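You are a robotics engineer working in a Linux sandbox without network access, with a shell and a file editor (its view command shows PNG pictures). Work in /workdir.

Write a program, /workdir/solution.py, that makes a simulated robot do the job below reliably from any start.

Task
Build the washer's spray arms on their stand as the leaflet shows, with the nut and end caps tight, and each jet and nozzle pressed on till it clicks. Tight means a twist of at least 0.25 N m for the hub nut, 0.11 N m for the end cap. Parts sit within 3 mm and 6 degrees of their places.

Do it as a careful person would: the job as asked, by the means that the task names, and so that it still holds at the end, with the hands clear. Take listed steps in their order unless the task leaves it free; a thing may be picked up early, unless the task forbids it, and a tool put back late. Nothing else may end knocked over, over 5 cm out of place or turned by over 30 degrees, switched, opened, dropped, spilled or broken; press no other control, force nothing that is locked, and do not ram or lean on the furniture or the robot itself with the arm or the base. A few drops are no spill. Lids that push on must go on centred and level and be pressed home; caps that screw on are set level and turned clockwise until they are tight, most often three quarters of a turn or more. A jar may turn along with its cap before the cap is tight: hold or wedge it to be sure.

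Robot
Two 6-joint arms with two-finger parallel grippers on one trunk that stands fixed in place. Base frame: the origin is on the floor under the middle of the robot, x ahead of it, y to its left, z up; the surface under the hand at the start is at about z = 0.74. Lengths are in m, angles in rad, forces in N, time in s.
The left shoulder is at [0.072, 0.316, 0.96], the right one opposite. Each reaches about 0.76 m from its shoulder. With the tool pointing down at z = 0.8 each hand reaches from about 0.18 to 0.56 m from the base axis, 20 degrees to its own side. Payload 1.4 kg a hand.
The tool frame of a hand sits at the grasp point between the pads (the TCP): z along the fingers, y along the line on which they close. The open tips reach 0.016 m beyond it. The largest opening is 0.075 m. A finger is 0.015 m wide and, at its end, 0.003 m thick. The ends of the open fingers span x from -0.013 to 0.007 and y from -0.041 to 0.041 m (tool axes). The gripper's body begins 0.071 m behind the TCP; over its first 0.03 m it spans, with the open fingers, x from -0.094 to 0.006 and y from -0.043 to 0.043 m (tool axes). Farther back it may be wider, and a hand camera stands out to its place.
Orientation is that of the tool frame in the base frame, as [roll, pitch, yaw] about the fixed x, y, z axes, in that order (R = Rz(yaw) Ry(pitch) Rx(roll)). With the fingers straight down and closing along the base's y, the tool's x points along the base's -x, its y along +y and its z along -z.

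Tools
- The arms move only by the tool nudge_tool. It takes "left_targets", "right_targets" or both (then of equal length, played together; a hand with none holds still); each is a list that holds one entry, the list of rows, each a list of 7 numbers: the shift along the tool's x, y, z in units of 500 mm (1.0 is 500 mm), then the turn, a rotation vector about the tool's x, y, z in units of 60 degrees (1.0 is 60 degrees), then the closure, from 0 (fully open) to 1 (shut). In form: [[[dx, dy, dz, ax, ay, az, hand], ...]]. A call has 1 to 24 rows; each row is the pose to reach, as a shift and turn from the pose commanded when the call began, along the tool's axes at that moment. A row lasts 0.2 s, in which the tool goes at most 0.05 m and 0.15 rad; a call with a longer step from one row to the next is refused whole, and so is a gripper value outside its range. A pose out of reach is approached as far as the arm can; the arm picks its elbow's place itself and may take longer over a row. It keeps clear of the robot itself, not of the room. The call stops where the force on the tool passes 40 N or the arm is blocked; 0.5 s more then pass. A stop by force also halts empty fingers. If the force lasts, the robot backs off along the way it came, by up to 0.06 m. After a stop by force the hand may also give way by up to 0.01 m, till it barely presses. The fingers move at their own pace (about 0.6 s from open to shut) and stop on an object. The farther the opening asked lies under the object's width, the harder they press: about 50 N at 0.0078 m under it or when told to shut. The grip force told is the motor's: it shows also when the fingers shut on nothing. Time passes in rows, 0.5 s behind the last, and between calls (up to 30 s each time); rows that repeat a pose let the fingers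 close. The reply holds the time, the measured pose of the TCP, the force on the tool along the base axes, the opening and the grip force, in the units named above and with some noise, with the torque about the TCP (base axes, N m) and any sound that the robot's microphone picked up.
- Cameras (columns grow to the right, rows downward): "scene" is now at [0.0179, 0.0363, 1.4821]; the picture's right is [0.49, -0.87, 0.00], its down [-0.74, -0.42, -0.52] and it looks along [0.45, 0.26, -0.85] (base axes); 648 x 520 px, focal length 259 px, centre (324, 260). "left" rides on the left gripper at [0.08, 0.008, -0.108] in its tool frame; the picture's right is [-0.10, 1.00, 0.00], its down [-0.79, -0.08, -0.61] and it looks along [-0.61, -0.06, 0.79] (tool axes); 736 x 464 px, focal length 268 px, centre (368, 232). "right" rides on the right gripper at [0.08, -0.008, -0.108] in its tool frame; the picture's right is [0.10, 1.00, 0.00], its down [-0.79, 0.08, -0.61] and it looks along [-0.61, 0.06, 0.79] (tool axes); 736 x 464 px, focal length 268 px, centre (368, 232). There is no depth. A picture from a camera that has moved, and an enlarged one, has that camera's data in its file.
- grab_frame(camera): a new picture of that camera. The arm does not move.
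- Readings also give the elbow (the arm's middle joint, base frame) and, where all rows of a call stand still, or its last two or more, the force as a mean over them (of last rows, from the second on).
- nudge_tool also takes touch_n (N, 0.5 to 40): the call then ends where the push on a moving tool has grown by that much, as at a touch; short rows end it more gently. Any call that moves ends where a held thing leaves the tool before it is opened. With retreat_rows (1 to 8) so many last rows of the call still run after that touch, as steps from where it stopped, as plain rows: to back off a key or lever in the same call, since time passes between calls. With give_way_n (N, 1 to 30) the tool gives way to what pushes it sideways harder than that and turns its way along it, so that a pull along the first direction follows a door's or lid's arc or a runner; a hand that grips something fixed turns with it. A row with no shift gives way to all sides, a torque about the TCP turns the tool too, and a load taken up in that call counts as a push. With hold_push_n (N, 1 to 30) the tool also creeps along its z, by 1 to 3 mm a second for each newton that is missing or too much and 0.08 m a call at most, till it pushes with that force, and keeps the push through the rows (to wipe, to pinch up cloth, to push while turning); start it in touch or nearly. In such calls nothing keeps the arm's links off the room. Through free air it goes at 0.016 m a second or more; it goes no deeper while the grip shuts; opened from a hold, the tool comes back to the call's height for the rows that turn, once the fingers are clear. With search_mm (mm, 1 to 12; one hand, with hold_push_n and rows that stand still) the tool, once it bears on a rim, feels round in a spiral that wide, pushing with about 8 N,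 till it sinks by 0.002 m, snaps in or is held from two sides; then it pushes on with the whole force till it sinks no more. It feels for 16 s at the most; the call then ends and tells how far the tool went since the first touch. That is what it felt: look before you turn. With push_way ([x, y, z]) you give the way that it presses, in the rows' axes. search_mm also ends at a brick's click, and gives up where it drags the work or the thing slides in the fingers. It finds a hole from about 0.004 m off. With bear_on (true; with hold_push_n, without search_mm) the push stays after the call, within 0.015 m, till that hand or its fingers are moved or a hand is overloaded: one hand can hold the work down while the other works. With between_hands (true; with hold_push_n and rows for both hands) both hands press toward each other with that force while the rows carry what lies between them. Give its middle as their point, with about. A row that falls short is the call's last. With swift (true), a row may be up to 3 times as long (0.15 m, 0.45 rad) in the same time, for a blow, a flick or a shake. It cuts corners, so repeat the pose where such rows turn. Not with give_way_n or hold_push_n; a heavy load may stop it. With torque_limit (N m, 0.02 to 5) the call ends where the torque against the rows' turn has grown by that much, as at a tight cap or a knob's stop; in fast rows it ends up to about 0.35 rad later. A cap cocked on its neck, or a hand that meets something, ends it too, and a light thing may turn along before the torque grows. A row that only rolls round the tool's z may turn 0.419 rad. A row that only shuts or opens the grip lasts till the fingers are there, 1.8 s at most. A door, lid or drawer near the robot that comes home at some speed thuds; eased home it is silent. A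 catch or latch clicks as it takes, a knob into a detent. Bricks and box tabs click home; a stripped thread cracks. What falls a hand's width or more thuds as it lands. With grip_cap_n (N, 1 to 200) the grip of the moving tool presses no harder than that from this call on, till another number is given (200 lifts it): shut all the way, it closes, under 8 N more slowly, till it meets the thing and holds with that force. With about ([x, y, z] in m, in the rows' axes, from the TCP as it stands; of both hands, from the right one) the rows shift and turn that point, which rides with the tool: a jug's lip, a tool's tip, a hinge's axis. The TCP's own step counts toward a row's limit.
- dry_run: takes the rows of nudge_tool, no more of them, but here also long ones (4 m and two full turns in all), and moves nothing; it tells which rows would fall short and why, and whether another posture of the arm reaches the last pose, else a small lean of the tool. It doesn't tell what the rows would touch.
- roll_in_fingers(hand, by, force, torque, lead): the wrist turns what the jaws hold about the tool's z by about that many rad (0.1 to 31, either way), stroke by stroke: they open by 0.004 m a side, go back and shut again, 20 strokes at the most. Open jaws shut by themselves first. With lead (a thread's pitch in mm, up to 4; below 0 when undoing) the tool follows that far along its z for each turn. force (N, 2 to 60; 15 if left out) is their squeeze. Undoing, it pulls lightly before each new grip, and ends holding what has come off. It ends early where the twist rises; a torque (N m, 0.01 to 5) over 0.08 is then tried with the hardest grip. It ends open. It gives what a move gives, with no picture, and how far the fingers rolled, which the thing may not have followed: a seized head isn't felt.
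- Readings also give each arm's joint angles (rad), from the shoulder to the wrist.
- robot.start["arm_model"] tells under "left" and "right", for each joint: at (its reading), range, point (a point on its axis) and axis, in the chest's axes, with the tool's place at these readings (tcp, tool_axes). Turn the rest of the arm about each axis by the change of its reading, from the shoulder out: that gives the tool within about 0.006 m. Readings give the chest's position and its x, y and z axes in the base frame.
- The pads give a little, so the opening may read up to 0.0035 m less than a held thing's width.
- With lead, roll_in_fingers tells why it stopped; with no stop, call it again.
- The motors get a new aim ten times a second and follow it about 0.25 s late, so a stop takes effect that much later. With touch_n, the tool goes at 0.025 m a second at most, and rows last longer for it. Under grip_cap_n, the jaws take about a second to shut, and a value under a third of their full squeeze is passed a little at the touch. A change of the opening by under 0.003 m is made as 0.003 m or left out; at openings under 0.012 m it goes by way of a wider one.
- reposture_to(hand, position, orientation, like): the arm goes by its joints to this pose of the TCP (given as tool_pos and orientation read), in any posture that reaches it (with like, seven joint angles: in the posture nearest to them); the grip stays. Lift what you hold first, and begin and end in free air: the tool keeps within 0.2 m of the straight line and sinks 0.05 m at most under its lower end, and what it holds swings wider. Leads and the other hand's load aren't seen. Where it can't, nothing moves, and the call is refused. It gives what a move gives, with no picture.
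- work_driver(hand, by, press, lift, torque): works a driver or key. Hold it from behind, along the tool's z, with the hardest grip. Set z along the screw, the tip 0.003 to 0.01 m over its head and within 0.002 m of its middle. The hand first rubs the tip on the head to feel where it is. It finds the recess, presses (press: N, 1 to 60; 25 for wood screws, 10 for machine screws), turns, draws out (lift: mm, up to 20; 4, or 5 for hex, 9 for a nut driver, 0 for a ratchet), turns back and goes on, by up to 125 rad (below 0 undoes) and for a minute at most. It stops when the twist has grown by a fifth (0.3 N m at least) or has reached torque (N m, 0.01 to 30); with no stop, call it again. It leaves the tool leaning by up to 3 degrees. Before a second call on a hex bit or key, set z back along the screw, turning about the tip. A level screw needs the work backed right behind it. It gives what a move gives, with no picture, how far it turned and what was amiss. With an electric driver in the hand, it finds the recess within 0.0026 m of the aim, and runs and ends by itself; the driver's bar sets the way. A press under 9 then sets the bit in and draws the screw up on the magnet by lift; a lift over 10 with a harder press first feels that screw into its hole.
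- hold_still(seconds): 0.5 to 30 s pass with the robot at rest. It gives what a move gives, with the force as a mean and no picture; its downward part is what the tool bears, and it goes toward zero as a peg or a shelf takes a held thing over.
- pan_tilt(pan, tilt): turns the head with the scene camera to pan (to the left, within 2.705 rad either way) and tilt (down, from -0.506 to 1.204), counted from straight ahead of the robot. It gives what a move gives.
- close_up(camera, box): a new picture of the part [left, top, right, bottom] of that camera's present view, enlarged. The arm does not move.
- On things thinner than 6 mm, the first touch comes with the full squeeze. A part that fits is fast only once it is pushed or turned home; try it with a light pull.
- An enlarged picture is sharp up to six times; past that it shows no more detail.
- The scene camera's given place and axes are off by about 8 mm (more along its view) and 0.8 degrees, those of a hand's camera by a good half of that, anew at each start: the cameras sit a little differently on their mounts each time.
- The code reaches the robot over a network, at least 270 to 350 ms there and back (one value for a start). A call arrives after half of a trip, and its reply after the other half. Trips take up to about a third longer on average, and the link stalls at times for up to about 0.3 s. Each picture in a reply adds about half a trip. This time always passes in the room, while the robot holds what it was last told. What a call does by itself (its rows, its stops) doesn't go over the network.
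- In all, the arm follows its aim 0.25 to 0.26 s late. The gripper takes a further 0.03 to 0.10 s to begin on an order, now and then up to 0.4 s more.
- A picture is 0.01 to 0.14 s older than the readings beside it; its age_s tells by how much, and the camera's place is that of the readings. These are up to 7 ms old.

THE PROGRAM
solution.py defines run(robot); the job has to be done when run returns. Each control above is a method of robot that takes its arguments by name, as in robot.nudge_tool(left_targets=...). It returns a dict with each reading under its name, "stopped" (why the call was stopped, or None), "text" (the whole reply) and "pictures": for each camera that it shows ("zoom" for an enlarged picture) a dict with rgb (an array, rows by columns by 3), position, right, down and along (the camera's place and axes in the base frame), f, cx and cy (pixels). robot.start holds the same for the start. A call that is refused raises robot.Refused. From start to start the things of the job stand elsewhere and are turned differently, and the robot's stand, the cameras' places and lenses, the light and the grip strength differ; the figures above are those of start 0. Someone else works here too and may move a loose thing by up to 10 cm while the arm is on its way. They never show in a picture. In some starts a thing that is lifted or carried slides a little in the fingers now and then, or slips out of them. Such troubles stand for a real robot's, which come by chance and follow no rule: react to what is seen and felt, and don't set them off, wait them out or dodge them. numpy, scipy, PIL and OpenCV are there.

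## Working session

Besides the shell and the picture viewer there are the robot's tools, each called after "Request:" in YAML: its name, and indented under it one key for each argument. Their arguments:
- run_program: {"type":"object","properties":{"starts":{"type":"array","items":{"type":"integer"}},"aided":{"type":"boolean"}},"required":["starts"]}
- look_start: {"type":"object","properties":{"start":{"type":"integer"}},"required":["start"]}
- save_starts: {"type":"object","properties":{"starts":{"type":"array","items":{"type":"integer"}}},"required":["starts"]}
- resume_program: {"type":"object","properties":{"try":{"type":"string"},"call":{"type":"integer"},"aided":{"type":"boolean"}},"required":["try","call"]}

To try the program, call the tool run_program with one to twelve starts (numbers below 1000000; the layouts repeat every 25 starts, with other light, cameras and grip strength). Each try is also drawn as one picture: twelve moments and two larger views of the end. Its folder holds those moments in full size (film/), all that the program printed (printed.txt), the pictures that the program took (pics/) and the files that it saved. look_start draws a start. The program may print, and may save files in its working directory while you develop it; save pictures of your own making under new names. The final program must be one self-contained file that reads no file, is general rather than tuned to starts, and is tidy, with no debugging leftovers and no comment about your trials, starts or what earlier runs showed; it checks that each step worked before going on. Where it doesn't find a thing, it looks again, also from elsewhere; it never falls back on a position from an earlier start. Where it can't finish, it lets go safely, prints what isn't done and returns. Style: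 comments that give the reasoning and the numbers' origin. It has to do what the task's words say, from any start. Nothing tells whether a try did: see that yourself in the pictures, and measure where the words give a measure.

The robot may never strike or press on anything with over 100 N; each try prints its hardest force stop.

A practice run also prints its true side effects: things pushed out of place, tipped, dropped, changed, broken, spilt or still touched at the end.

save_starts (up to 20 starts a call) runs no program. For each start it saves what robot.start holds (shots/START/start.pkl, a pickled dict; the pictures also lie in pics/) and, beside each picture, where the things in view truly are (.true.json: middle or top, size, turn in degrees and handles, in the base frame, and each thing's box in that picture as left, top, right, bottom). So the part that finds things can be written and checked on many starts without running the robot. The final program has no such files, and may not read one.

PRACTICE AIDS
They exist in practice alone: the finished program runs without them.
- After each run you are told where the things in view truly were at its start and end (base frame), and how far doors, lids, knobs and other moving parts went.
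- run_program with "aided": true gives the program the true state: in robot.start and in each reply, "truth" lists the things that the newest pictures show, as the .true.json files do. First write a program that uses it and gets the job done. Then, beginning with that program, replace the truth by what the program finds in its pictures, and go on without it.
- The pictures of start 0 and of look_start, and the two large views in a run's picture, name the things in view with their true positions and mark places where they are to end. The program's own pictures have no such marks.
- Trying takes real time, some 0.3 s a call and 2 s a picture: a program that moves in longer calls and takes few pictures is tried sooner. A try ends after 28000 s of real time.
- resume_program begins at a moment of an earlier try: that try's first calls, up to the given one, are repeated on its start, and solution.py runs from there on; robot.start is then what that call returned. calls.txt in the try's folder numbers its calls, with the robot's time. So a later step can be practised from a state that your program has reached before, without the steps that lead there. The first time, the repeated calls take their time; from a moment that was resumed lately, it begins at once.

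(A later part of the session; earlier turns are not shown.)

```bash
cd /workdir/src; cat e_plan.py f_cal.py g_find.py
```

```text
from d_arm import *
# ---------------------------------------------------------------- room for the hand

CELL, CORNER, CELLS = 0.002, np.array([-0.3, -1.0]), (700, 1100)
FRONT = 0.165       # of the robot's own body, which overhangs the table up to z = 0.885
TRUNK = ([block(-35, 0, 200, 470, 145)], pose(p=TABLE * UP))


def cells(X):
    return (np.asarray(X)[..., :2] - CORNER) / CELL


class Relief:
    """The height of everything on the table, as a map. All of it stands on the table, so a
    hand that is clear somewhere can also get there from straight above."""

    MARGINS = (0.002, 0.006, 0.012, 0.024)

    def __init__(self, fixed, things):
        self.heights = fixed.copy()
        for shape, T in things:
            for piece in shape:
                if isinstance(piece, Solid):
                    X = apply(T, piece.points)
                    corners = cv2.convexHull(np.rint(cells(X)[:, ::-1]).astype(np.int32))
                    u, v, w, h = cv2.boundingRect(corners)
                    window = self.heights[max(v, 0):v + h, max(u, 0):u + w]
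                    layer = cv2.fillConvexPoly(np.zeros_like(window), corners - [max(u, 0), max(v, 0)],
                                               float(X[:, 2].max())) if window.size else 0
                    np.maximum(window, layer, out=window)
        self.widened = {None: self.heights}

    def height(self, X, margin=None):
        """The highest thing within MARGINS[margin] of each point."""
        if margin not in self.widened:
            size = 2 * round(self.MARGINS[margin] / CELL) + 1
            self.widened[margin] = cv2.dilate(self.heights, cv2.getStructuringElement(cv2.MORPH_ELLIPSE, (size, size)))
        i, j = np.moveaxis(np.clip(np.rint(cells(X)).astype(int), 0, np.array(CELLS) - 1), -1, 0)
        return self.widened[margin][i, j]

    def gap(self, X, margin):
        """The least height of each row of points over it."""
        return (X[..., 2] - self.height(X, margin)).min(-1)


def finger_points(shut, wide):
    """Points on the fingers' edges while they go from wide to shut: near the tips, and above."""
    points = []
    for z in (16, 11, 5, -2, -10, -20, -31, -42, -52, -62):
        back, front, thick = (np.interp(-z, [-f[0] for f in FINGER], [f[k] for f in FINGER]) for k in (1, 2, 3))
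        points += [(x, side * y, z) for x in (back, front) + ((0,) if z == 16 else ()) for side in (1, -1)
                   for y in (shut / MM / 2 + 2, wide / MM / 2 + thick)]
    points = np.array(points) * MM
    return points[points[:, 2] > 0], points[points[:, 2] < 0]


# The palm, the camera on its bar, and the wrist motors, in the tool's axes.
BODY = np.array([(x, y, -68) for x in (-95, -70, -45, -22, 0) for y in (-42, -21, 0, 21, 42)]
                + [(x, y, z) for x, z in ((101, -127), (83, -107), (73, -125)) for y in (-22, 0, 22)]
                + [(x, 0, -120) for x in (15, 35, 55)]
                + [(-44 + 62 * np.cos(a), 62 * np.sin(a), z) for z in (-160, -200)
                   for a in np.arange(12) * np.pi / 6]) * MM


def forearm_points(side, q):
    """Points along the underside of the arm, from the elbow to the wrist."""
    lean, slope = q[..., 1, None], (q[..., 1] + q[..., 2] - KINK)[..., None]
    along = np.linspace(0, FOREARM, 8)
    r = 0.02 + UPPER_ARM * np.sin(lean) + along * np.sin(slope)
    z = UPPER_ARM * np.cos(lean) + along * np.cos(slope) - 0.06
    return np.stack([r * np.cos(q[..., :1]), r * np.sin(q[..., :1]), z], -1) + shoulder(side)


def effort(arm, T, relief, shut, wide):
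    """How awkward each of these poses is for the arm: infinite if out of reach or blocked,
    else growing as the joints near their stops or the hand nears something."""
    q = arm.roughly(T)
    room = leeway(arm.side, q)
    cost = np.full(len(T), np.inf)
    k = room > 0.1
    T, q, room = T[k], q[k], room[k]
    tips, fingers = (apply(T, points) for points in finger_points(shut, wide))
    body = np.concatenate([apply(T, BODY), forearm_points(arm.side, q)], 1)
    # The tips may brush what the part stands on; the rest has to stay above everything.
    blocked = (relief.gap(tips, 0) < -2.2 * MM) | (relief.gap(fingers, 0) < 2 * MM) | (relief.gap(body, 2) < 2 * MM)
    near = (1.0 * (relief.gap(tips, 1) < -2.2 * MM) + 1.0 * (relief.gap(fingers, 1) < 4 * MM)
            + 0.3 * (relief.gap(fingers, 2) < 4 * MM) + 0.7 * (relief.gap(body, 3) < 10 * MM))
    cost[k] = np.where(blocked, np.inf, 0.2 / room + near + 3 * T[:, 2, 1] ** 2)
    return cost


def in_sight(relief, eyes, X):
    """Whether nothing stands between each eye and the point X."""
    rays = unit(eyes - X)[:, None] * np.arange(0.03, 0.13, 0.004)[:, None]
    return relief.gap(X + rays, 1) > 0


def raised(arm, T, by):
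    """The pose that much higher, drawn in toward the shoulder as far as the reach demands."""
    inward = unit((shoulder(arm.side) - T[:3, 3]) * [1, 1, 0])
    options = shift(T, by * (UP + np.linspace(0, 1, 11)[:, None] * inward))
    room = leeway(arm.side, arm.roughly(options))
    enough = room >= min(0.15, leeway(arm.side, arm.roughly(T)), room.max()) - 1e-9
    return options[np.argmax(enough)]


def travel(arm, goal, relief, rest=2):
    """Up, across by the joints, and down; as low as is safe, so that a part that slips out
    does not fall far."""
    hand = np.vstack(finger_points(arm.width, arm.width) + (BODY,))
    load = np.zeros((0, 3)) if arm.held is None else apply(arm.held.grip, arm.held.kind.skin)
    start, base, twist = arm.T, arm.base, arm.twist(arm.q, 0)
    lifts = (0, 0.02, 0.04, 0.07, 0.1, 0.14, 0.19)
    for up, down in sorted(itertools.product(lifts, lifts), key=sum):
        a, b = raised(arm, start, up), raised(arm, goal, down)
        ends = arm.roughly(np.array([a, b]))
        if leeway(arm.side, ends).min() < 0.02:
            continue
        way = np.linspace(*ends, 4 + int(np.abs(ends[1] - ends[0]).max() / 0.03))
        T = base @ np.array([forward(arm.side, q + twist)[0] for q in way])
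        points = np.concatenate([apply(T, np.vstack([hand, load])), forearm_points(arm.side, way)], 1)
        if relief.gap(points, 3).min() > 0.012:
            rise = [arm.angles(P) for P in steps(start, a, 0.03, 0.1)] if up else [arm.q]
            sink = [arm.angles(P) for P in [b] + (steps(b, goal, 0.025, 0.1) if down else [])]
            # The arm runs a quarter second late, so it waits a row at each corner.
            corner = lambda q, lift: [q] * (2 if lift else 1)
            path = rise + corner(rise[-1], up) + arm.sweep(rise[-1], sink[0]) + corner(sink[0], down) + sink[1:]
            return arm.follow(path, rest)
    raise Trouble('no free way for the %s arm' % arm.hand)


# ---------------------------------------------------------------- grips

TILTS = np.arange(-180, 180, 5) * DEG


def grip_pose(kind, tilt):
    """The tool in the part's frame, `tilt` off its axis. The pads are to cover as much of that
    axis as they can while the corners of the tips, 7 mm to each side, keep off whatever the
    part may stand or lie on."""
    sin, cos = np.sin(tilt), np.cos(tilt)
    height = kind.bite + 7 * MM * abs(sin)
    height = kind.height / 2 if abs(cos) < 0.2 else height if cos > 0 else kind.height - height
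    deep = np.sign(sin) * min(6.5 * MM * abs(sin) ** 1.5, kind.radius - 1.5 * MM - 7 * MM * abs(cos))
    R = pointing(0, tilt)
    return pose(R, [deep, 0, height] - R @ TIP)


def opening(kind, roomy):
    return min(kind.width + (0.018 if roomy else 0.009), OPEN)


def spin_level(T):
    """A round part turned about its axis so that its y is level."""
    z = T[:3, 2]
    y = unit(np.cross(UP, z)) if norm(z[:2]) > 1e-3 else np.array([0., 1, 0])
    return pose(np.c_[np.cross(y, z), y, z], T[:3, 3])


def stances(arm, kind, T, relief, spins=24, extra=None):
    """For each tilt of the grip: the least effort of holding the part where it is at T, the
    tool's pose for it, and whether the fingers may open wide there."""
    turns = np.arange(spins) * 2 * np.pi / spins if kind.round else np.array([0, np.pi])
    grips = np.array([grip_pose(kind, tilt) for tilt in TILTS])
    P = (spin_level(T) if kind.round else T) @ pose(rz(turns))[None] @ grips[:, None]
    cost = np.full((2,) + P.shape[:2], np.inf)
    k = (P[..., 2, 2] < -np.cos(66 * DEG)) & (np.abs(P[..., 2, 1]) < (0.5 if kind.round else 0.8))
    k &= (np.abs(TILTS) <= kind.most_tilt + 1e-6)[:, None]
    if k.any():
        more = 0 if extra is None else extra(arm, P[k])
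        for roomy in (0, 1):
            cost[roomy][k] = effort(arm, P[k], relief, kind.width, opening(kind, roomy)) + more + 0.6 * (1 - roomy)
    spin, rows = cost.min(0).argmin(1), np.arange(len(TILTS))
    return cost.min(0)[rows, spin], P[rows, spin], cost[:, rows, spin].argmin(0)


def viewpoints(arm, X, relief, distance=0.2):
    """Poses from which the hand's camera sees X past the fingertips, the best first."""
    toward = heading_of(X - shoulder(arm.side))
    heading, tilt, far = (a.ravel() for a in np.meshgrid(np.arange(-90, 91, 15) * DEG, np.arange(-15, 50, 10) * DEG,
                                                         distance * np.array([1, 1.2, 1.5, 2])))
    R = pointing(toward + heading, tilt)
    sight = R @ arm.lens[:3, :3] @ unit(np.array([0, -0.36, 1]))
    T = pose(R, X - sight * far[:, None] - R @ arm.lens[:3, 3])
    cost = effort(arm, T, relief, OPEN, OPEN) + 3 * far / distance + 3 * sight[:, 2] + 0.2 * np.abs(heading)
    cost += 3 * np.maximum(0, 0.35 - angle_between(sight, -UP))      # a slant shows which end is up
    low = relief.gap(apply(T, np.vstack(finger_points(OPEN, OPEN) + (BODY,))), 3) < 0.025
    cost[low | ~in_sight(relief, apply(T, [arm.lens[:3, 3]])[:, 0], X)] = np.inf
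    return [T[i] for i in np.argsort(cost) if np.isfinite(cost[i])]

from e_plan import *
# ---------------------------------------------------------------- calibration

def sight_stand(view, T, reach, swing):
    """The stand's pose in this view, if it is within `reach` and the angle `swing` of T, and the
    weight matrix of that pose; None if it is not seen well."""
    plate, grain = STAND.shape[:1], 2 * MM if reach > 0.02 else MM
    search = Search(view.patch(T[:3, 3], 0.14 + reach, grain), BLUE)
    turns = np.arange(-(swing // (3 * DEG)), swing / (3 * DEG)) * 3 * DEG
    tries = [search.best(plate, moved(T, np.r_[view.T[:3, 2] * d, UP * a]), reach)
             for a in turns for d in ((-0.02, 0, 0.02) if reach > 0.04 else (0,))]
    T0 = T  #DBG
    T = expected = max(tries, key=lambda t: t[0])[1]
    prior = stiffness(np.eye(3), 0.02, 0.06)
    T = refine([view], plate, T, expected, prior, grain * np.array([6, 4, 2.5, 1.5]), BLUE)[0]
    T, share, H = refine([view], STAND.shape, T, expected, prior, [0.003, 0.002, 0.0015], count=400)
    say('   stand', mmdeg(diff(T, T0)), round(share, 2))  #DBG
    return (T, H) if share > 0.65 else None


def fit_errors(arm):
    """The arm's errors under which all its sightings of the stand agree."""
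    for tolerance in (1e4, 100, 30, 30):
        H = np.diag(arm.SPREAD ** -2.)
        pull = H @ (arm.USUAL - arm.errors)
        for q, play, stand, relative, W in arm.sightings:
            tool = arm.true_pose(q, play)
            camera, at = tool @ arm.lens, stand[:3, 3]
            rigid = lambda R, centre: np.block([[R, np.cross(R.T, at - centre).T], [0 * R, R]])
            Jq = jacobian(arm.side, q + arm.twist(q, play), apply(inv(arm.base), at))
            J = W @ np.c_[Jq, rigid(tool[:3, :3], camera[:3, 3]), rigid(np.eye(3), shoulder(arm.side)),
                          Jq * weight_torques(arm.side, q), -Jq * play]
            miss = W @ diff(stand, camera @ relative)
            w = 1 / (1 + miss @ miss / tolerance)
            H += w * J.T @ J
            pull += w * J.T @ miss
        arm.errors += np.linalg.solve(H, pull)


def calibration_postures(arm, X, relief, count):
    """Postures as unlike each other as can be, from which the camera has X clear of the fingers."""
    n = 20000
    draw = np.random.default_rng(0).uniform
    toward, reach = heading_of(X - shoulder(arm.side)) + draw(-0.9, 0.9, n), draw(0.2, 0.62, n)
    place = shoulder(arm.side) + np.c_[reach * np.cos(toward), reach * np.sin(toward), draw(-0.04, 0.04, n)]
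    T = pose(pointing(toward + draw(-0.5, 0.5, n), draw(-20, 50, n) * DEG) @ rz(draw(-100, 100, n) * DEG), place)
    c = (inv(T @ arm.lens) @ np.r_[X, 1])[:, :3]
    near = max(0.42, norm(X - shoulder(arm.side)) - 0.2)
    T = T[(c[:, 2] > 0.15) & (norm(c) < near) & (np.abs(c[:, 0] / c[:, 2]) < 0.7) & (np.abs(c[:, 1] / c[:, 2] + 0.42) < 0.16)]
    q = arm.roughly(T)
    high = relief.gap(apply(T, np.vstack(finger_points(OPEN, OPEN) + (BODY,))), 3) > 0.04
    q = q[high & (leeway(arm.side, q) > 0.25)]
    if len(q) < count:
        raise Trouble('the %s hand cannot get a view of the stand' % arm.hand)
    chosen = [q[norm(q - q.mean(0)).argmin()]]
    while len(chosen) < count:
        chosen.append(q[norm(q[:, None] - chosen).min(1).argmax()])
    tour = [chosen.pop(0)]
    while chosen:
        tour.append(chosen.pop(int(norm(np.array(chosen) - tour[-1]).argmin())))
    return tour


def calibrate(arm, stand, relief):
    """The readings are some degrees off. Pictures of the stand from unlike postures tell how."""
    for q in calibration_postures(arm, stand[:3, 3], relief, 10):
        travel(arm, arm.true_pose(q, 0), relief, rest=3)
        view = arm.look(stand[:3, 3] + 0.03 * UP, 0.45 if len(arm.sightings) < 3 else 0.26)
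        seen = sight_stand(view, stand, *((0.07, 10 * DEG) if len(arm.sightings) < 5 else (0.02, DEG)))
        if seen:
            # Beyond the picture's own error, a posture repeats to about 0.4 mm and 0.1 degrees.
            spread = np.linalg.inv(seen[1]) + np.diag([0.4 * MM] * 3 + [0.1 * DEG] * 3) ** 2
            arm.sightings.append((arm.q, arm.play, stand, inv(view.T) @ seen[0], np.linalg.inv(np.linalg.cholesky(spread))))
            fit_errors(arm)
    say('calibrated', arm.hand, (arm.errors[:6] / DEG).round(1), mmdeg(arm.errors[6:12]), mmdeg(arm.errors[12:18]), (arm.errors[18:] / DEG).round(2))  #DBG
    if len(arm.sightings) < 5:
        raise Trouble('the %s hand did not find the stand' % arm.hand)

from f_cal import *
# ---------------------------------------------------------------- parts seen from close by

class Part:
    """A part at the pose T; `grip` is its pose in the tool while held, `seat` where it was mounted."""

    def __init__(self, kind, T):
        self.kind, self.T, self.grip, self.seat = kind, T, None, None

    @property
    def middle(self):
        return middle(self.kind, self.T)


def middle(kind, T):
    return apply(T, [0, 0, kind.height / 2])


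def flat(z):
    """A level ground. Grounds are functions that give the height under each point."""
    return lambda X: z


def resting(kind, R, X, ground):
    """The pose with the axes R that has its middle over X and lies on the ground. The ground is
    taken a little inside the part's rim, lest a wall beside it count."""
    T = pose(R, X - R[:, 2] * kind.height / 2)
    P = apply(T, kind.feet)
    return shift(T, (ground(X + (0.7 if kind.round else 1) * (P - X)) - P[:, 2]).max() * UP)


def attitudes(kind, R):
    """The ways that a part may have come to rest: on an end, on its side, or leaning on an edge."""
    if not kind.round:
        return [rz(heading_of(R[:, 0]) + yaw * DEG) @ rx(roll * DEG) for yaw in (-4, -2, 0, 2, 4) for roll in range(-44, 45, 22)]
    leans = ((0, 1), (22, 8), (65, 8), (90, 24), (115, 8), (158, 8), (180, 1))
    leans = leans[:2 if kind.height < 0.01 else 4] if kind.reversible else leans
    return [rz(2 * np.pi * k / n) @ ry(lean * DEG) for lean, n in leans for k in range(n)]


def leaning(T):
    """How far a part is from lying square on an end or on its side."""
    return abs((angle_between(T[:3, 2], UP) + np.pi / 4) % (np.pi / 2) - np.pi / 4)


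def locate(view, kind, X, ground, reach, turns):
    """The rating and the pose of a part that rests within `reach` of X, turned in one of these ways."""
    grain = max(np.clip(kind.radius / 28, 0.35 * MM, MM), 0.6 * (X - view.eye) @ view.T[:3, 2] / view.f)
    search = Search(view.patch(X, kind.radius + kind.height / 2 + reach, grain), kind.tint, least=0.5 if kind.round else 0.25)
    view = view.behind(search.patch.hiders)

    def grounded(T):
        for _ in range(2):
            centre = middle(kind, T)
            height = middle(kind, resting(kind, T[:3, :3], centre, ground))[2]
            T = shift(T, view.on_level(view.project(centre), height) - centre)
        return T

    def polished(T):
        # The readings leave the height of the ground uncertain by 3 mm.
        prior = stiffness(np.eye(3), [0.02, 0.02, 0.003], 0.15 if len(turns) > 1 else 0.03)
        T = refine([view], kind.shape, T, T, prior, grain * np.array([5, 3, 2, 1.2]), kind.tint, kind.edge_count)[0]
        return search.map(kind.shape, T, 0, kind.edge_count)[0, 0], T

    # Most parts lie square, so a leaning pose has to fit a little better to be believed.
    worth = lambda fit: fit[0] - 0.05 * (kind.round and leaning(fit[1]) > 8 * DEG)
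    tries = sorted((search.best(kind.shape, resting(kind, R, X, ground), reach) for R in turns), key=worth)
    found = [polished(grounded(T)) for _, T in tries[-5:]]
    T = max(found, key=worth)[1]
    if len(turns) > 1:
        # The ways tried lie far apart, so the best one is varied once more.
        nudges = [rotm(9 * DEG * T[:3, :3] @ rz(a)[0]) for a in np.arange(6) * np.pi / 3] if kind.round else [
            rotm(a * DEG * T[:3, 0]) for a in (-10, 10)]
        found += [polished(pose(R, middle(kind, T)) @ shift(T, -middle(kind, T))) for R in nudges]
    say('      locate', kind.name, [(round(float(f[0]), 2), round(angle_between(f[1][:3, 2], UP) / DEG)) for f in found])  #DBG
    return max(found, key=worth)
```

```bash
cd /workdir/src; cat h_bench.py i_hands.py j_mount.py
```

```text
from g_find import *
# ---------------------------------------------------------------- the bench as a whole

class Seat:
    """Where a part belongs: at (x, z) on the stand or on an arm, going on over a tip at `entry`."""

    def __init__(self, kind, on, x, z, entry, yaw=0):
        self.kind, self.on, self.part = kind, on, None
        self.T, self.depth = pose(rz(yaw * DEG), np.array([x, 0, z]) * MM), (entry - z) * MM


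def leaflet():
    """The seats in the leaflet's order."""
    column = [Seat(RING, None, 0, 40, 101), Seat(WASH_ARM, None, 0, 49, 101), Seat(SPACER, None, 0, 69, 101),
              Seat(RINSE_ARM, None, 0, 88, 101, 90), Seat(WASHER, None, 0, 102, 123), Seat(NUT, None, 0, 105.5, 123)]
    return (column + [Seat(CAP, column[1], x, 20, 30) for x in NECK_X]
            + [Seat(JET, column[1], x, 20, 28) for x in JET_X] + [Seat(NOZZLE, column[3], x, 14, 22) for x in NOZZLE_X])


STUD_TOP = 0.123


def level(T):
    return pose(rz(heading_of(T[:3, 0])), [*T[:2, 3], TABLE])


class Bench:
    """What is known of the table: the stand, the boards and their frame, the parts and their seats."""

    def __init__(self, stand, frame, boards):
        self.stand, self.frame, self.boards = Part(STAND, stand), frame, boards
        self.parts, self.seats, self.reserved = [], leaflet(), []
        self.fixtures = [TRUNK, (LEAFLET, frame)]
        self.fixed = Relief(np.full(CELLS, TABLE, np.float32), self.fixtures).heights

    def on_table(self, X, border):
        """The table reaches 0.66 m to each side of the boards' middle, and over 0.4 m along them."""
        return np.all(np.abs(apply(inv(self.frame), X)[..., :2]) < np.array([0.42, 0.66]) - border, -1)

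    def loose(self, kind=None):
        return [p for p in self.parts if p.seat is None and p.grip is None and kind in (None, p.kind)]

    def place_of(self, seat, stand=None):
        """A seat's pose in the base frame; for None, the stand's."""
        if seat is None:
            return self.stand.T if stand is None else stand
        return self.place_of(seat.on, stand) @ seat.T

    def note(self, seat, T):
        """Notes where a mounted arm was seen, which has some play on the post, or else the stand."""
        if seat is None:
            self.stand.T = level(T)
        else:
            self.stand.T = level(pose(self.stand.T[:3, :3], T[:3, 3]))
            seat.T = pose(rz(heading_of(T[:3, 0]) - heading_of(self.stand.T[:3, 0])), seat.T[:3, 3])

    def assembly(self, *but, around=None):
        """The stand and what is on it; `around` gives a seat and the pose in which its carrier was seen."""
        stand = self.stand.T if around is None else around[1] @ inv(self.place_of(around[0].on, np.eye(4)))
        mounted = [(s.kind.shape, self.place_of(s, stand)) for s in self.seats if s.part and s.part not in but]
        return mounted + ([] if self.stand in but else [(STAND.shape, stand)])

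    def relief(self, *but, more=()):
        boards = [(BOARD + rests + pegs, T) for rests, pegs, T in zip(RESTS, PEGS, self.boards)]
        parts = [(p.kind.shape, p.T) for p in self.loose() if p not in but]
        return Relief(self.fixed, boards + self.assembly(*but) + parts + list(more))

    def ground(self, kind):
        """What a part of this kind may lie on. Only the arms and the washer have rests."""
        rested = kind is WASHER or not kind.round
        things = [(BOARD + rests * rested, T) for rests, T in zip(RESTS, self.boards)] + [(STAND.shape[:1], self.stand.T)]
        relief = Relief(np.full(CELLS, TABLE, np.float32), things)
        return lambda X: relief.height(X, None if kind.round else 1)


# ---------------------------------------------------------------- planning a part's way

MOVE = 3.       # each pick and put costs as much as this much awkwardness


def free_spots(bench, part, count=6):
    """Places on the bare table that are easy to reach and leave the hand room, well apart."""
    relief = bench.relief(part, more=bench.reserved)
    x, y = (a.ravel() for a in np.meshgrid(np.arange(0.2, 0.62, 0.02), np.arange(-0.8, 0.9, 0.02)))
    X = np.c_[x, y, np.full(len(x), TABLE)]
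    around = lambda r: relief.height(X[:, None] + circle(r / MM, 0, n=12), 3).max(1) - TABLE
    reach = np.array([norm((X - shoulder(side))[:, :2]) for side in SIDES.values()])
    cost = ((reach.min(0) - 0.36) / 0.1) ** 2 + 20 * around(0.05) + 8 * around(0.1) + 2 * norm(X - part.middle)
    cost[np.maximum(around(0), around(min(part.kind.radius, 0.03))) > MM] = np.inf
    spots = []
    while len(spots) < count and np.isfinite(cost.min()):
        spots.append(X[cost.argmin()])
        cost[norm(X - spots[-1]) < 0.09] = np.inf
    return spots


def lay_downs(bench, part):
    """Poses in which the part could be laid down on its way."""
    kind, turns = part.kind, [np.eye(3)]
    if not kind.round:
        turns = [rz(a) for a in np.arange(6) * np.pi / 6]
    elif part.T[2, 2] < 0.7:
        turns += [rx(np.pi)] + [rz(a) @ ry(np.pi / 2) for a in np.arange(8) * np.pi / 4]
    poses = [resting(kind, R, X, flat(TABLE)) for X in free_spots(bench, part, 6 if kind.round else 20) for R in turns]
    if kind.round:
        return poses
    relief = bench.relief(part, more=bench.reserved)
    return [T for T in poses if relief.height(apply(T, kind.skin), 2).max() < TABLE + MM][:12]


def mounting_stances(arm, bench, seat, relief):
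    """As `stances`, for a part on its seat. The hand camera has to see the seat past the part."""
    T = bench.place_of(seat)
    tip = T[:3, 3] + seat.depth * UP

    def extra(arm, P):
        high = shift(P, (seat.depth + GAP) * UP)
        eyes = apply(high, [arm.lens[:3, 3]])[:, 0]
        return np.where(leeway(arm.side, arm.roughly(high)) > 0.08, 4. * ~in_sight(relief, eyes, tip), np.inf)

    cost, P, roomy = stances(arm, seat.kind, T, relief, extra=extra)
    cost += ((TILTS - 5 * DEG) / (20 * DEG)) ** 2
    allowed = (TILTS > -16 * DEG) & (TILTS < 41 * DEG)
    return np.where(allowed, cost, np.inf), P, roomy


GAP = 0.03      # a part hovers this far over its seat's tip, so that the camera sees both


def next_move(arms, bench, part, seat):
    """The first leg of the cheapest way of the part to its seat, or, without one, to any free
    spot. Gives the arm, its stance for the pick and the put, and the pose to lay the part down
    in (None for the seat itself)."""
    kind, relief = part.kind, bench.relief(part)
    picks = [stances(arm, kind, part.T, relief) for arm in arms]
    if not any(np.isfinite(pick[0]).any() for pick in picks):
        raise OutOfReach('no hand can take the %s where it lies' % kind.name)

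    def best(picks, puts, slants):
        """A part may be let go slanting by a few steps of tilt; it falls on its face then."""
        options = []
        for arm, pick, put in zip(arms, picks, puts):
            for slant in slants:
                total = pick[0] + np.roll(put[0], -slant) + 0.3 * slant ** 2 + MOVE
                i = total.argmin()
                j = (i + slant) % len(TILTS)
                options.append((total[i], arm, (pick[1][i], pick[2][i]), (put[1][j], put[2][j])))
        return min(options, key=lambda option: option[0])

    mounts = seat and [mounting_stances(arm, bench, seat, relief) for arm in arms]
    options = [best(picks, mounts, (0,)) + (None,)] if seat else []
    if not options or options[0][0] > 2 * MOVE + 3:
        poses = lay_downs(bench, part)
        stops = [[stances(arm, kind, T, relief) for arm in arms] for T in poses]
        slants = range(-3, 4) if kind.round else range(-2, 3)
        rest = np.array([best(stop, mounts, (0,))[0] if seat else MOVE * (1 - T[2, 2]) for stop, T in zip(stops, poses)])
        if seat and len(poses) and part.T[2, 2] < 0.7:
            table = np.array([[stance[0] for stance in stop] for stop in stops])
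            eased = np.min([np.roll(table, -s, 2) + 0.3 * s ** 2 for s in slants], 0)
            legs = (table[:, None] + eased[None]).min((2, 3)) + MOVE
            for _ in range(3):
                rest = np.minimum(rest, (legs + rest).min(1))
        for stop, T, left in zip(stops, poses, rest):
            leg = best(picks, stop, slants)
            options.append((leg[0] + left,) + leg[1:] + (T,))
    choice = min(options, key=lambda option: option[0], default=(np.inf,))
    if not np.isfinite(choice[0]):
        raise Trouble('found no way for the %s' % kind.name)
    say('   plan', kind.name, round(choice[0], 1), choice[1].hand, 'tilts', [round(angle_between(s[0][:3, 2], -UP) / DEG) for s in choice[2:4]], 'roomy', choice[2][1], choice[3][1], 'to', None if choice[4] is None else (choice[4][:3, 3], choice[4][:3, 2]))  #DBG
    return choice[1:]


def plan_stand(arms, bench):
    """The nut and the caps need a hand that points straight down, which it does only within
    0.44 m of its shoulder. Gives the arm, its grip on the post, and the stand's poses on the
    way to a place where all seats are that near."""
    start, plate = bench.stand.T, oblong(100, 70, 0, 15)
    plate = np.vstack([plate, (plate + np.roll(plate, 1, 0)) / 2])
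    x, y, yaw = (a.ravel() for a in np.meshgrid(np.arange(0.24, 0.5, 0.01), np.arange(-0.2, 0.21, 0.02) + start[1, 3],
                                                np.arange(-40, 41, 5) * DEG))
    goals = pose(rz(yaw) @ start[:3, :3], np.c_[x, y, np.full(len(x), TABLE)])
    # The fingers can turn the stand only while it slides, by about 3 rad a metre.
    length = norm(goals[:, :3, 3] - start[:3, 3])
    cost = np.where(np.abs(yaw) < 3 * length, 2 * yaw ** 2 + 2 * length, np.inf)
    for seat in bench.seats[5:]:
        X = bench.place_of(seat, goals)[:, :3, 3]
        reach = np.min([norm((X - shoulder(side))[:, :2]) for side in SIDES.values()], 0)
        cost += ((reach - 0.3) / (0.14 if seat.kind in (NUT, CAP) else 0.2)) ** 6
        cost += (np.maximum(0, FRONT + 0.09 - X[:, 0]) / 0.03) ** 2
    ways = pose(rz(yaw[:, None] * SHARES) @ start[:3, :3],
                start[:3, 3] + (goals[:, None, :3, 3] - start[:3, 3]) * SHARES[:, None])
    bare = Relief(bench.fixed, [])
    cost[bare.height(apply(ways[:, 2:], plate), 2).max((1, 2)) > TABLE + MM] = np.inf
    for part in bench.loose():
        cost += (1. if part.kind.round else 4.) * in_the_way(part, ways)
    relief = bench.relief(*bench.loose(), bench.stand)
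    for way in ways[np.argsort(cost)[:min(200, np.isfinite(cost).sum())]]:
        options = []
        for arm, quarter, tilt in itertools.product(arms, range(4), np.arange(0, 50, 5) * DEG):
            grip = pose(rz(quarter * np.pi / 2)) @ grip_pose(STAND, tilt)
            options.append((effort(arm, way @ grip, relief, 0.018, 0.05).max() + tilt + quarter % 2, arm, grip))
        total, arm, grip = min(options, key=lambda option: option[0])
        if total < 5:
            return arm, grip, way
    raise Trouble('found no place for the stand within reach')


SHARES = np.linspace(0, 1, 9)


def in_the_way(part, ways):
    """Whether a part lies in the plate's path, or where the arms will hang over it."""
    X = apply(part.T, part.kind.skin if not part.kind.round else [[0, 0, 0]])
    size = part.kind.width / 2 if part.kind.round else 0
    local = np.abs(apply(inv(ways), X))[..., :2] - size
    within = lambda local, a, b: np.all(local < (a, b), -1).any(-1)
    return within(local, 0.125, 0.095).any(-1) | within(local[..., -1, :, :], 0.2, 0.06) | within(local[..., -1, :, :], 0.05, 0.165)
from h_bench import *
# ---------------------------------------------------------------- taking and laying down

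HOVER = 0.055
PARK = np.array([1.2, -0.5, 1.3, 1.2, 0, 0])        # folded at the robot's side, out of the head's view


def park(arm, bench):
    if not arm.parked:
        travel(arm, arm.true_pose(PARK * [arm.side, 1, 1, 1, 1, 1], 0), bench.relief(), rest=0)
        arm.parked = True


def go(arm, goal, bench, rest=3):
    """Only one arm is over the table at a time."""
    park(arm.other, bench)
    if arm.parked:
        arm.restate()       # a stop of the other arm resets this one's command, too
        arm.parked = False
    travel(arm, goal, bench.relief(), rest)


def span_of(kind, reach):
    return min(2 * (kind.radius + reach) + kind.height, 0.4)


def lowest(part):
    return apply(part.T, part.kind.points)[:, 2].min()


def inspect(arms, bench, part):
    """Finds how a part lies, from close by, and where its neighbours are."""
    kind, relief = part.kind, bench.relief()
    arm = min(arms, key=lambda arm: norm(part.middle - shoulder(arm.side)))
    places = viewpoints(arm, part.middle + kind.height / 2 * UP, relief, 0.19 if kind.round else 0.24)
    for place in places[:1] + [P for P in places if angle_between(P[:3, 0], places[0][:3, 0]) > 0.7][:1]:
        go(arm, place, bench)
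        view = arm.look(part.middle, span_of(kind, 0.025), bench.assembly())
        rating, T = locate(view, kind, part.middle, lowest(part), 0.02, attitudes(kind, part.T[:3, :3]))
        say('   inspect', kind.name, round(rating, 2), mmdeg(middle(kind, T) - part.middle), T[:3, 2], 'ground', round(lowest(Part(kind, T)), 4))  #DBG
        show(view, [(kind.shape, T)], 'inspect %s %.2f' % (kind.name, rating), count=kind.edge_count * 3); keep(view, 'inspect', kind=kind, pose=T)  #DBG
        if rating > kind.convincing:
            drift = (middle(kind, T) - part.middle) * [1, 1, 0]
            for other in bench.loose():
                if other is not part and norm(other.middle - part.middle) < 0.1:
                    other.T = shift(other.T, drift)
            return bench.lay(part, T)
    raise Trouble('the %s is not where it was' % kind.name)


def see_grip(arm, view=None):
    """Measures how the part sits between the fingers. The pads centre and square it, but it may
    lie anywhere along them, and may swivel."""
    part, T = arm.held, arm.T
    kind, expected = part.kind, T @ part.grip
    view = view or arm.look(middle(kind, expected), span_of(kind, 0.012))
    grain = np.clip(kind.radius / 28, 0.3 * MM, MM)
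    search = Search(view.patch(middle(kind, expected), min(kind.radius, 0.12) + 0.022, grain), kind.tint)
    start = search.best(kind.shape, expected, 0.008)[1]
    prior = stiffness(T[:3, :3], [0.004, 0.002, 0.004], [0.03, 0.1, 0.03])
    seen, share, H = refine([view], kind.shape, start, expected, prior, np.array([2, 1.3, 0.8, 0.5, 0.35]) * MM, kind.tint, 2 * kind.edge_count)
    rating = search.map(kind.shape, seen, 0, kind.edge_count)[0, 0]
    say('   grip', kind.name, round(rating, 2), round(share, 2), 'change', mmdeg(diff(inv(T) @ seen, part.grip)), 'middle', mmdeg(middle(kind, inv(T) @ seen)), 'sd', mmdeg(np.sqrt(np.diag(np.linalg.inv(H)))), 'width', arm.width)  #DBG
    show(view, [(kind.shape, seen)], 'grip %s %.2f' % (kind.name, rating), count=kind.edge_count * 3); keep(view, 'grip', kind=kind, pose=seen, tool=T, width=arm.width)  #DBG
    if arm.width < kind.width - 0.005 or rating < kind.convincing - 0.15 and share < 0.5:
        raise Trouble('the %s is no longer in the fingers' % kind.name)
    part.grip = inv(T) @ seen


def pick(arm, bench, part, stance):
    kind, (goal, roomy) = part.kind, stance
    arm.jaws(opening(kind, roomy))
    go(arm, raised(arm, goal, HOVER), bench)
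    view = arm.look(part.middle, span_of(kind, 0.016), bench.assembly())
    rating, T = locate(view, kind, part.middle, lowest(part), 0.012, [part.T[:3, :3]])
    say('   hover', kind.name, round(rating, 2), mmdeg(diff(T, part.T)))  #DBG
    show(view, [(kind.shape, T)], 'hover %s %.2f' % (kind.name, rating), count=kind.edge_count * 3); keep(view, 'hover', kind=kind, pose=T)  #DBG
    if rating < kind.convincing - 0.1:
        raise Trouble('the %s has been moved' % kind.name)
    goal = shift(goal, middle(kind, T) - part.middle) if kind.round else T @ inv(part.T) @ goal
    arm.line(raised(arm, goal, 0.03), raised(arm, goal, 0.006))
    arm.poise(goal, TIP, 1.3 * MM, kind.round and abs(part.T[2, 2]) > 0.9)
    arm.dip(goal, TIP)
    part.grip = inv(arm.T) @ T
    arm.jaws(0)
    say('   shut', arm.width, arm.reply[arm.hand + '_finger_force'], mmdeg(diff(arm.T, goal)))  #DBG
    if not -0.004 < arm.width - kind.width < 0.002:
        part.grip = None
        arm.jaws(opening(kind, roomy))
        arm.line(raised(arm, arm.T, HOVER))
        raise Trouble('the fingers missed the %s' % kind.name)
    part.grip = shift(part.grip, [0, -middle(kind, part.grip)[1], 0])
    arm.held = part
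    arm.line(raised(arm, arm.T, 0.04), rest=3)
    see_grip(arm)


def let_go(arm, roomy, rise=0.04):
    part = arm.held
    part.T = arm.T @ part.grip
    arm.jaws(opening(part.kind, roomy))
    arm.held = part.grip = None
    arm.line(raised(arm, arm.T, rise), rest=1)


def put(arm, bench, stance, T):
    part, (goal, roomy) = arm.held, stance
    kind = part.kind
    go(arm, raised(arm, goal, 0.04), bench)
    see_grip(arm)
    # Aiming 1.5 mm too low costs under a newton, and spares the part a fall.
    down = resting(kind, (goal @ part.grip)[:3, :3], middle(kind, T), TABLE - 1.5 * MM)
    goal = down @ inv(part.grip)
    arm.line(raised(arm, goal, 0.02), raised(arm, goal, 0.008))
    arm.dip(goal, TIP)
    say('   put', mmdeg(diff(arm.T, goal)))  #DBG
    let_go(arm, roomy)
    part.T = T


def drag_stand(arm, bench, grip, way):
    """Slides the stand along the table by its post."""
    arm.jaws(0.05)
    go(arm, raised(arm, bench.stand.T @ grip, 0.1), bench)
    T = see_stand(arm, bench)
    goal = T @ grip
    arm.line(raised(arm, goal, 0.06), goal)
    arm.settle(goal, TIP, 2 * MM)
    arm.jaws(0)
    say('   post', arm.width, mmdeg(diff(arm.T, goal)))  #DBG
    if arm.width > 0.012:
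        grip = inv(T) @ arm.T
        # The first steps only bend the soft joints, till they pull with the 20 N that it takes.
        path = steps(T, shift(way[-1], (T[2, 3] - TABLE) * UP), 0.02, 0.07)
        for P in path[:1] + path + path[-1:]:
            arm.strain(P @ grip)
            say('   dragged', mmdeg(diff(arm.T, P @ grip)), arm.reply[arm.hand + '_force'], arm.width)  #DBG
        arm.relax()
        bench.stand.T = level(arm.T @ inv(grip))
    arm.jaws(0.05)
    arm.line(raised(arm, arm.T, 0.1), rest=3)
    bench.stand.T = level(see_stand(arm, bench))


def see_stand(arm, bench):
    view = arm.look(bench.stand.T[:3, 3] + 0.03 * UP, 0.26, bench.assembly(bench.stand))
    seen = sight_stand(view, bench.stand.T, 0.025, 31 * DEG)
    show(view, [(STAND.shape, seen[0] if seen else bench.stand.T)], 'stand', count=1500)  #DBG
    if not seen:
        raise Trouble('the stand is not where it was')
    return seen[0]
from i_hands import *
# ---------------------------------------------------------------- seats seen from close by

def see_seat(arm, bench, seat, before=None):
    """The pose of what carries the seat (the stand or an arm), as this arm sees it from where it
    is now, and a close-up. The longest thing in view tells the distance, the close-up the rest."""
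    guide = seat.on or next((s for s in bench.seats[3::-2] if s.part and s is not seat), None)
    carried = inv(bench.place_of(guide)) @ bench.place_of(seat.on)
    expected = bench.place_of(seat.on) if before is None else before
    held = [(arm.held.kind.shape, arm.T @ arm.held.grip)] if arm.held else []
    tip = (expected @ seat.T)[:3, 3] + seat.depth * UP
    wide = arm.look(tip, 0.22)
    close = arm.look((tip + arm.T[:3, 3]) / 2, 0.05 + 2 * min(seat.kind.radius, 0.03))
    fingers = wide.hiders

    def hide_all_but(thing, carrier):
        wide.hiders = close.hiders = fingers + held + bench.assembly(thing, around=(seat, carrier))

    thing = guide.part if guide else bench.stand
    hide_all_but(thing, expected)
    shape, T = thing.kind.shape, expected @ inv(carried)
    search = Search(wide.patch(tip, 0.15, 0.8 * MM))
    swings, depths = ((-4, -2, 0, 2, 4), (-0.005, 0, 0.005)) if before is None else ((-1.5, 0, 1.5), (0,))
    tries = sorted((search.best(shape, moved(T, np.r_[wide.T[:3, 2] * d, UP * a * DEG]), 0.014 if before is None else 0.006, 900)
                    for a in swings for d in depths), key=lambda t: -t[0])
    prior = stiffness(np.eye(3), 0.004, [0.012, 0.012, 0.03])
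    fits = []
    for _, start in tries[:3]:
        hide_all_but(thing, start @ carried)
        T = refine([wide], shape, start, start, prior, np.array([3, 2, 1.5]) * MM, None, 1200)[0]
        fits.append(refine([wide, close], shape, T, start, prior, np.array([1.5, 1, 0.7, 0.5]) * MM, None, 1200))
        if fits[-1][1] > 0.75:
            break
    T, share, H = max(fits, key=lambda fit: fit[1])
    carrier = T @ carried
    say('   guide', [round(t[0], 2) for t in tries[:3]], [round(f[1], 2) for f in fits], mmdeg(diff(carrier @ seat.T, expected @ seat.T)), 'sd', mmdeg(np.sqrt(np.diag(np.linalg.inv(H)))))  #DBG
    if share < 0.45:
        for v in (wide, close): show(v, [(shape, T)], 'badseat', count=2000)  #DBG
        raise Trouble('the stand is not where it was')
    if guide and seat.on is None and not bench.seats[5].part:
        # An arm has half a millimetre and two degrees of play on the post.
        first = carrier  #DBG
        hide_all_but(bench.stand, carrier)
        prior = stiffness(np.eye(3), 0.0004, [0.001, 0.001, 0.03])
        carrier, share, H = refine([wide, close], STAND.shape, carrier, carrier, prior, np.array([3, 2, 1.2, 0.7]) * MM, None, 1200)
        say('   post', round(share, 2), mmdeg(diff(carrier @ seat.T, first @ seat.T)))  #DBG
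    for v in (wide, close): show(v, [(shape, T), ((seat.on.kind if seat.on else STAND).shape, carrier)] + held, 'seat %.2f' % share, count=2000); keep(v, 'seat%d' % (v is close), kind=seat.kind, pose=carrier, tool=arm.T, width=arm.width, seat=seat.T, held=arm.held and arm.held.kind, grip=arm.held and arm.held.grip)  #DBG
    bench.note(guide, T)
    close.hiders = fingers
    return carrier, close


def see_mounted(arm, bench, seat, carrier=None):
    """The pose of the seat's part as this arm sees it, and how far that is from the seat."""
    kind = seat.kind
    carrier, close = see_seat(arm, bench, seat, carrier)
    close.hiders = close.hiders + bench.assembly(seat.part, around=(seat, carrier))
    home = carrier @ seat.T
    grain = np.clip(kind.radius / 28, 0.3 * MM, MM)
    search = Search(close.patch(middle(kind, home), min(kind.radius, 0.12) + 0.025, grain), kind.tint)
    heights = np.arange(-3, 14) * MM
    ratings = [search.map(kind.shape, shift(home, z * UP), 1, kind.edge_count).max() for z in heights]
    start = shift(home, heights[np.argmax(ratings)] * UP)
    prior = stiffness(np.eye(3), [0.001, 0.001, 0.004], 0.03)
    T, share, _ = refine([close], kind.shape, start, start, prior, np.array([1.5, 1, 0.7, 0.5]) * MM, kind.tint, 2 * kind.edge_count)
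    rating = search.map(kind.shape, T, 0, kind.edge_count)[0, 0]
    off = diff(inv(carrier) @ T, seat.T)
    say('   mounted', kind.name, round(rating, 2), round(share, 2), mmdeg(off), np.round(ratings, 2))  #DBG
    show(close, [(kind.shape, T)], 'mounted %s %.2f' % (kind.name, rating), count=kind.edge_count * 3); keep(close, 'mounted', kind=kind, pose=T, carrier=carrier, seat=seat.T)  #DBG
    return (T, off) if rating > 0.3 else (None, None)


# ---------------------------------------------------------------- mounting

def tool_on(seat, carrier, part, near):
    """The tool's pose, as like `near` as can be, that has the part on its seat."""
    T, now = carrier @ seat.T, (near @ part.grip)[:3, :3]
    if part.kind.round:
        axis = np.cross(now[:, 2], T[:3, 2])
        R = rotm(unit(axis) * angle_between(now[:, 2], T[:3, 2])) @ now
    else:
        R = T[:3, :3] @ rz(np.pi * (now[:, 0] @ T[:3, 0] < 0))
    return pose(R, T[:3, 3]) @ inv(part.grip)


def line_up(arm, bench, seat, near):
    """Brings the part to just over its seat's tip. Gives the tool's pose for the seated part."""
    part = arm.held
    tall = STUD_TOP - seat.T[2, 3] if seat.on is None else seat.depth
    hover = tall + GAP * (0.6 if tall > seat.depth + MM else 1)
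    go(arm, raised(arm, tool_on(seat, bench.place_of(seat.on), part, near), hover), bench)
    carrier = see_seat(arm, bench, seat)[0]
    see_grip(arm)
    goal = tool_on(seat, carrier, part, near)
    arm.line(shift(goal, (tall + 0.014) * UP), shift(goal, (seat.depth + 0.008) * UP))
    arm.poise(shift(goal, seat.depth * UP), part.grip[:3, 3], 2 * MM, part.kind.round)
    carrier = see_seat(arm, bench, seat, carrier)[0]
    goal = tool_on(seat, carrier, part, near)
    arm.poise(shift(goal, (seat.depth - MM) * UP), part.grip[:3, 3], 0.7 * MM, part.kind.round)
    return goal, carrier


def press(arm):
    """Pushes the held plug home, no harder than it takes. Gives whether it clicked."""
    for newtons in (5, 9, 13, 17, 21, 26, 31):
        arm.bear(newtons, arm.held.grip[:3, 3])
        say('      bear', newtons, mmdeg((arm.T @ arm.held.grip)[:3, 3]), arm.reply[arm.hand + '_force'], arm.width)  #DBG
        if 'snap' in arm.reply['text'] or 'click' in arm.reply['text']:
            return True
    return False


# ---------------------------------------------------------------- screwing

def turning_stance(arm, X):
    """The longest range through which the hand can roll while it points straight down at X,
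    and its pose in the middle of that range."""
    spins = np.arange(-180, 180, 5) * DEG
    P = pose(pointing(heading_of(X - shoulder(arm.side)) + spins), X + TIP)
    free = leeway(arm.side, arm.roughly(P)) > 0.07
    runs = [list(run) for ok, run in itertools.groupby(range(len(P)), free.__getitem__) if ok]
    run = max(runs, key=len, default=[0])
    return (len(run) - 1) * 5 * DEG, P[run[len(run) // 2]]
```

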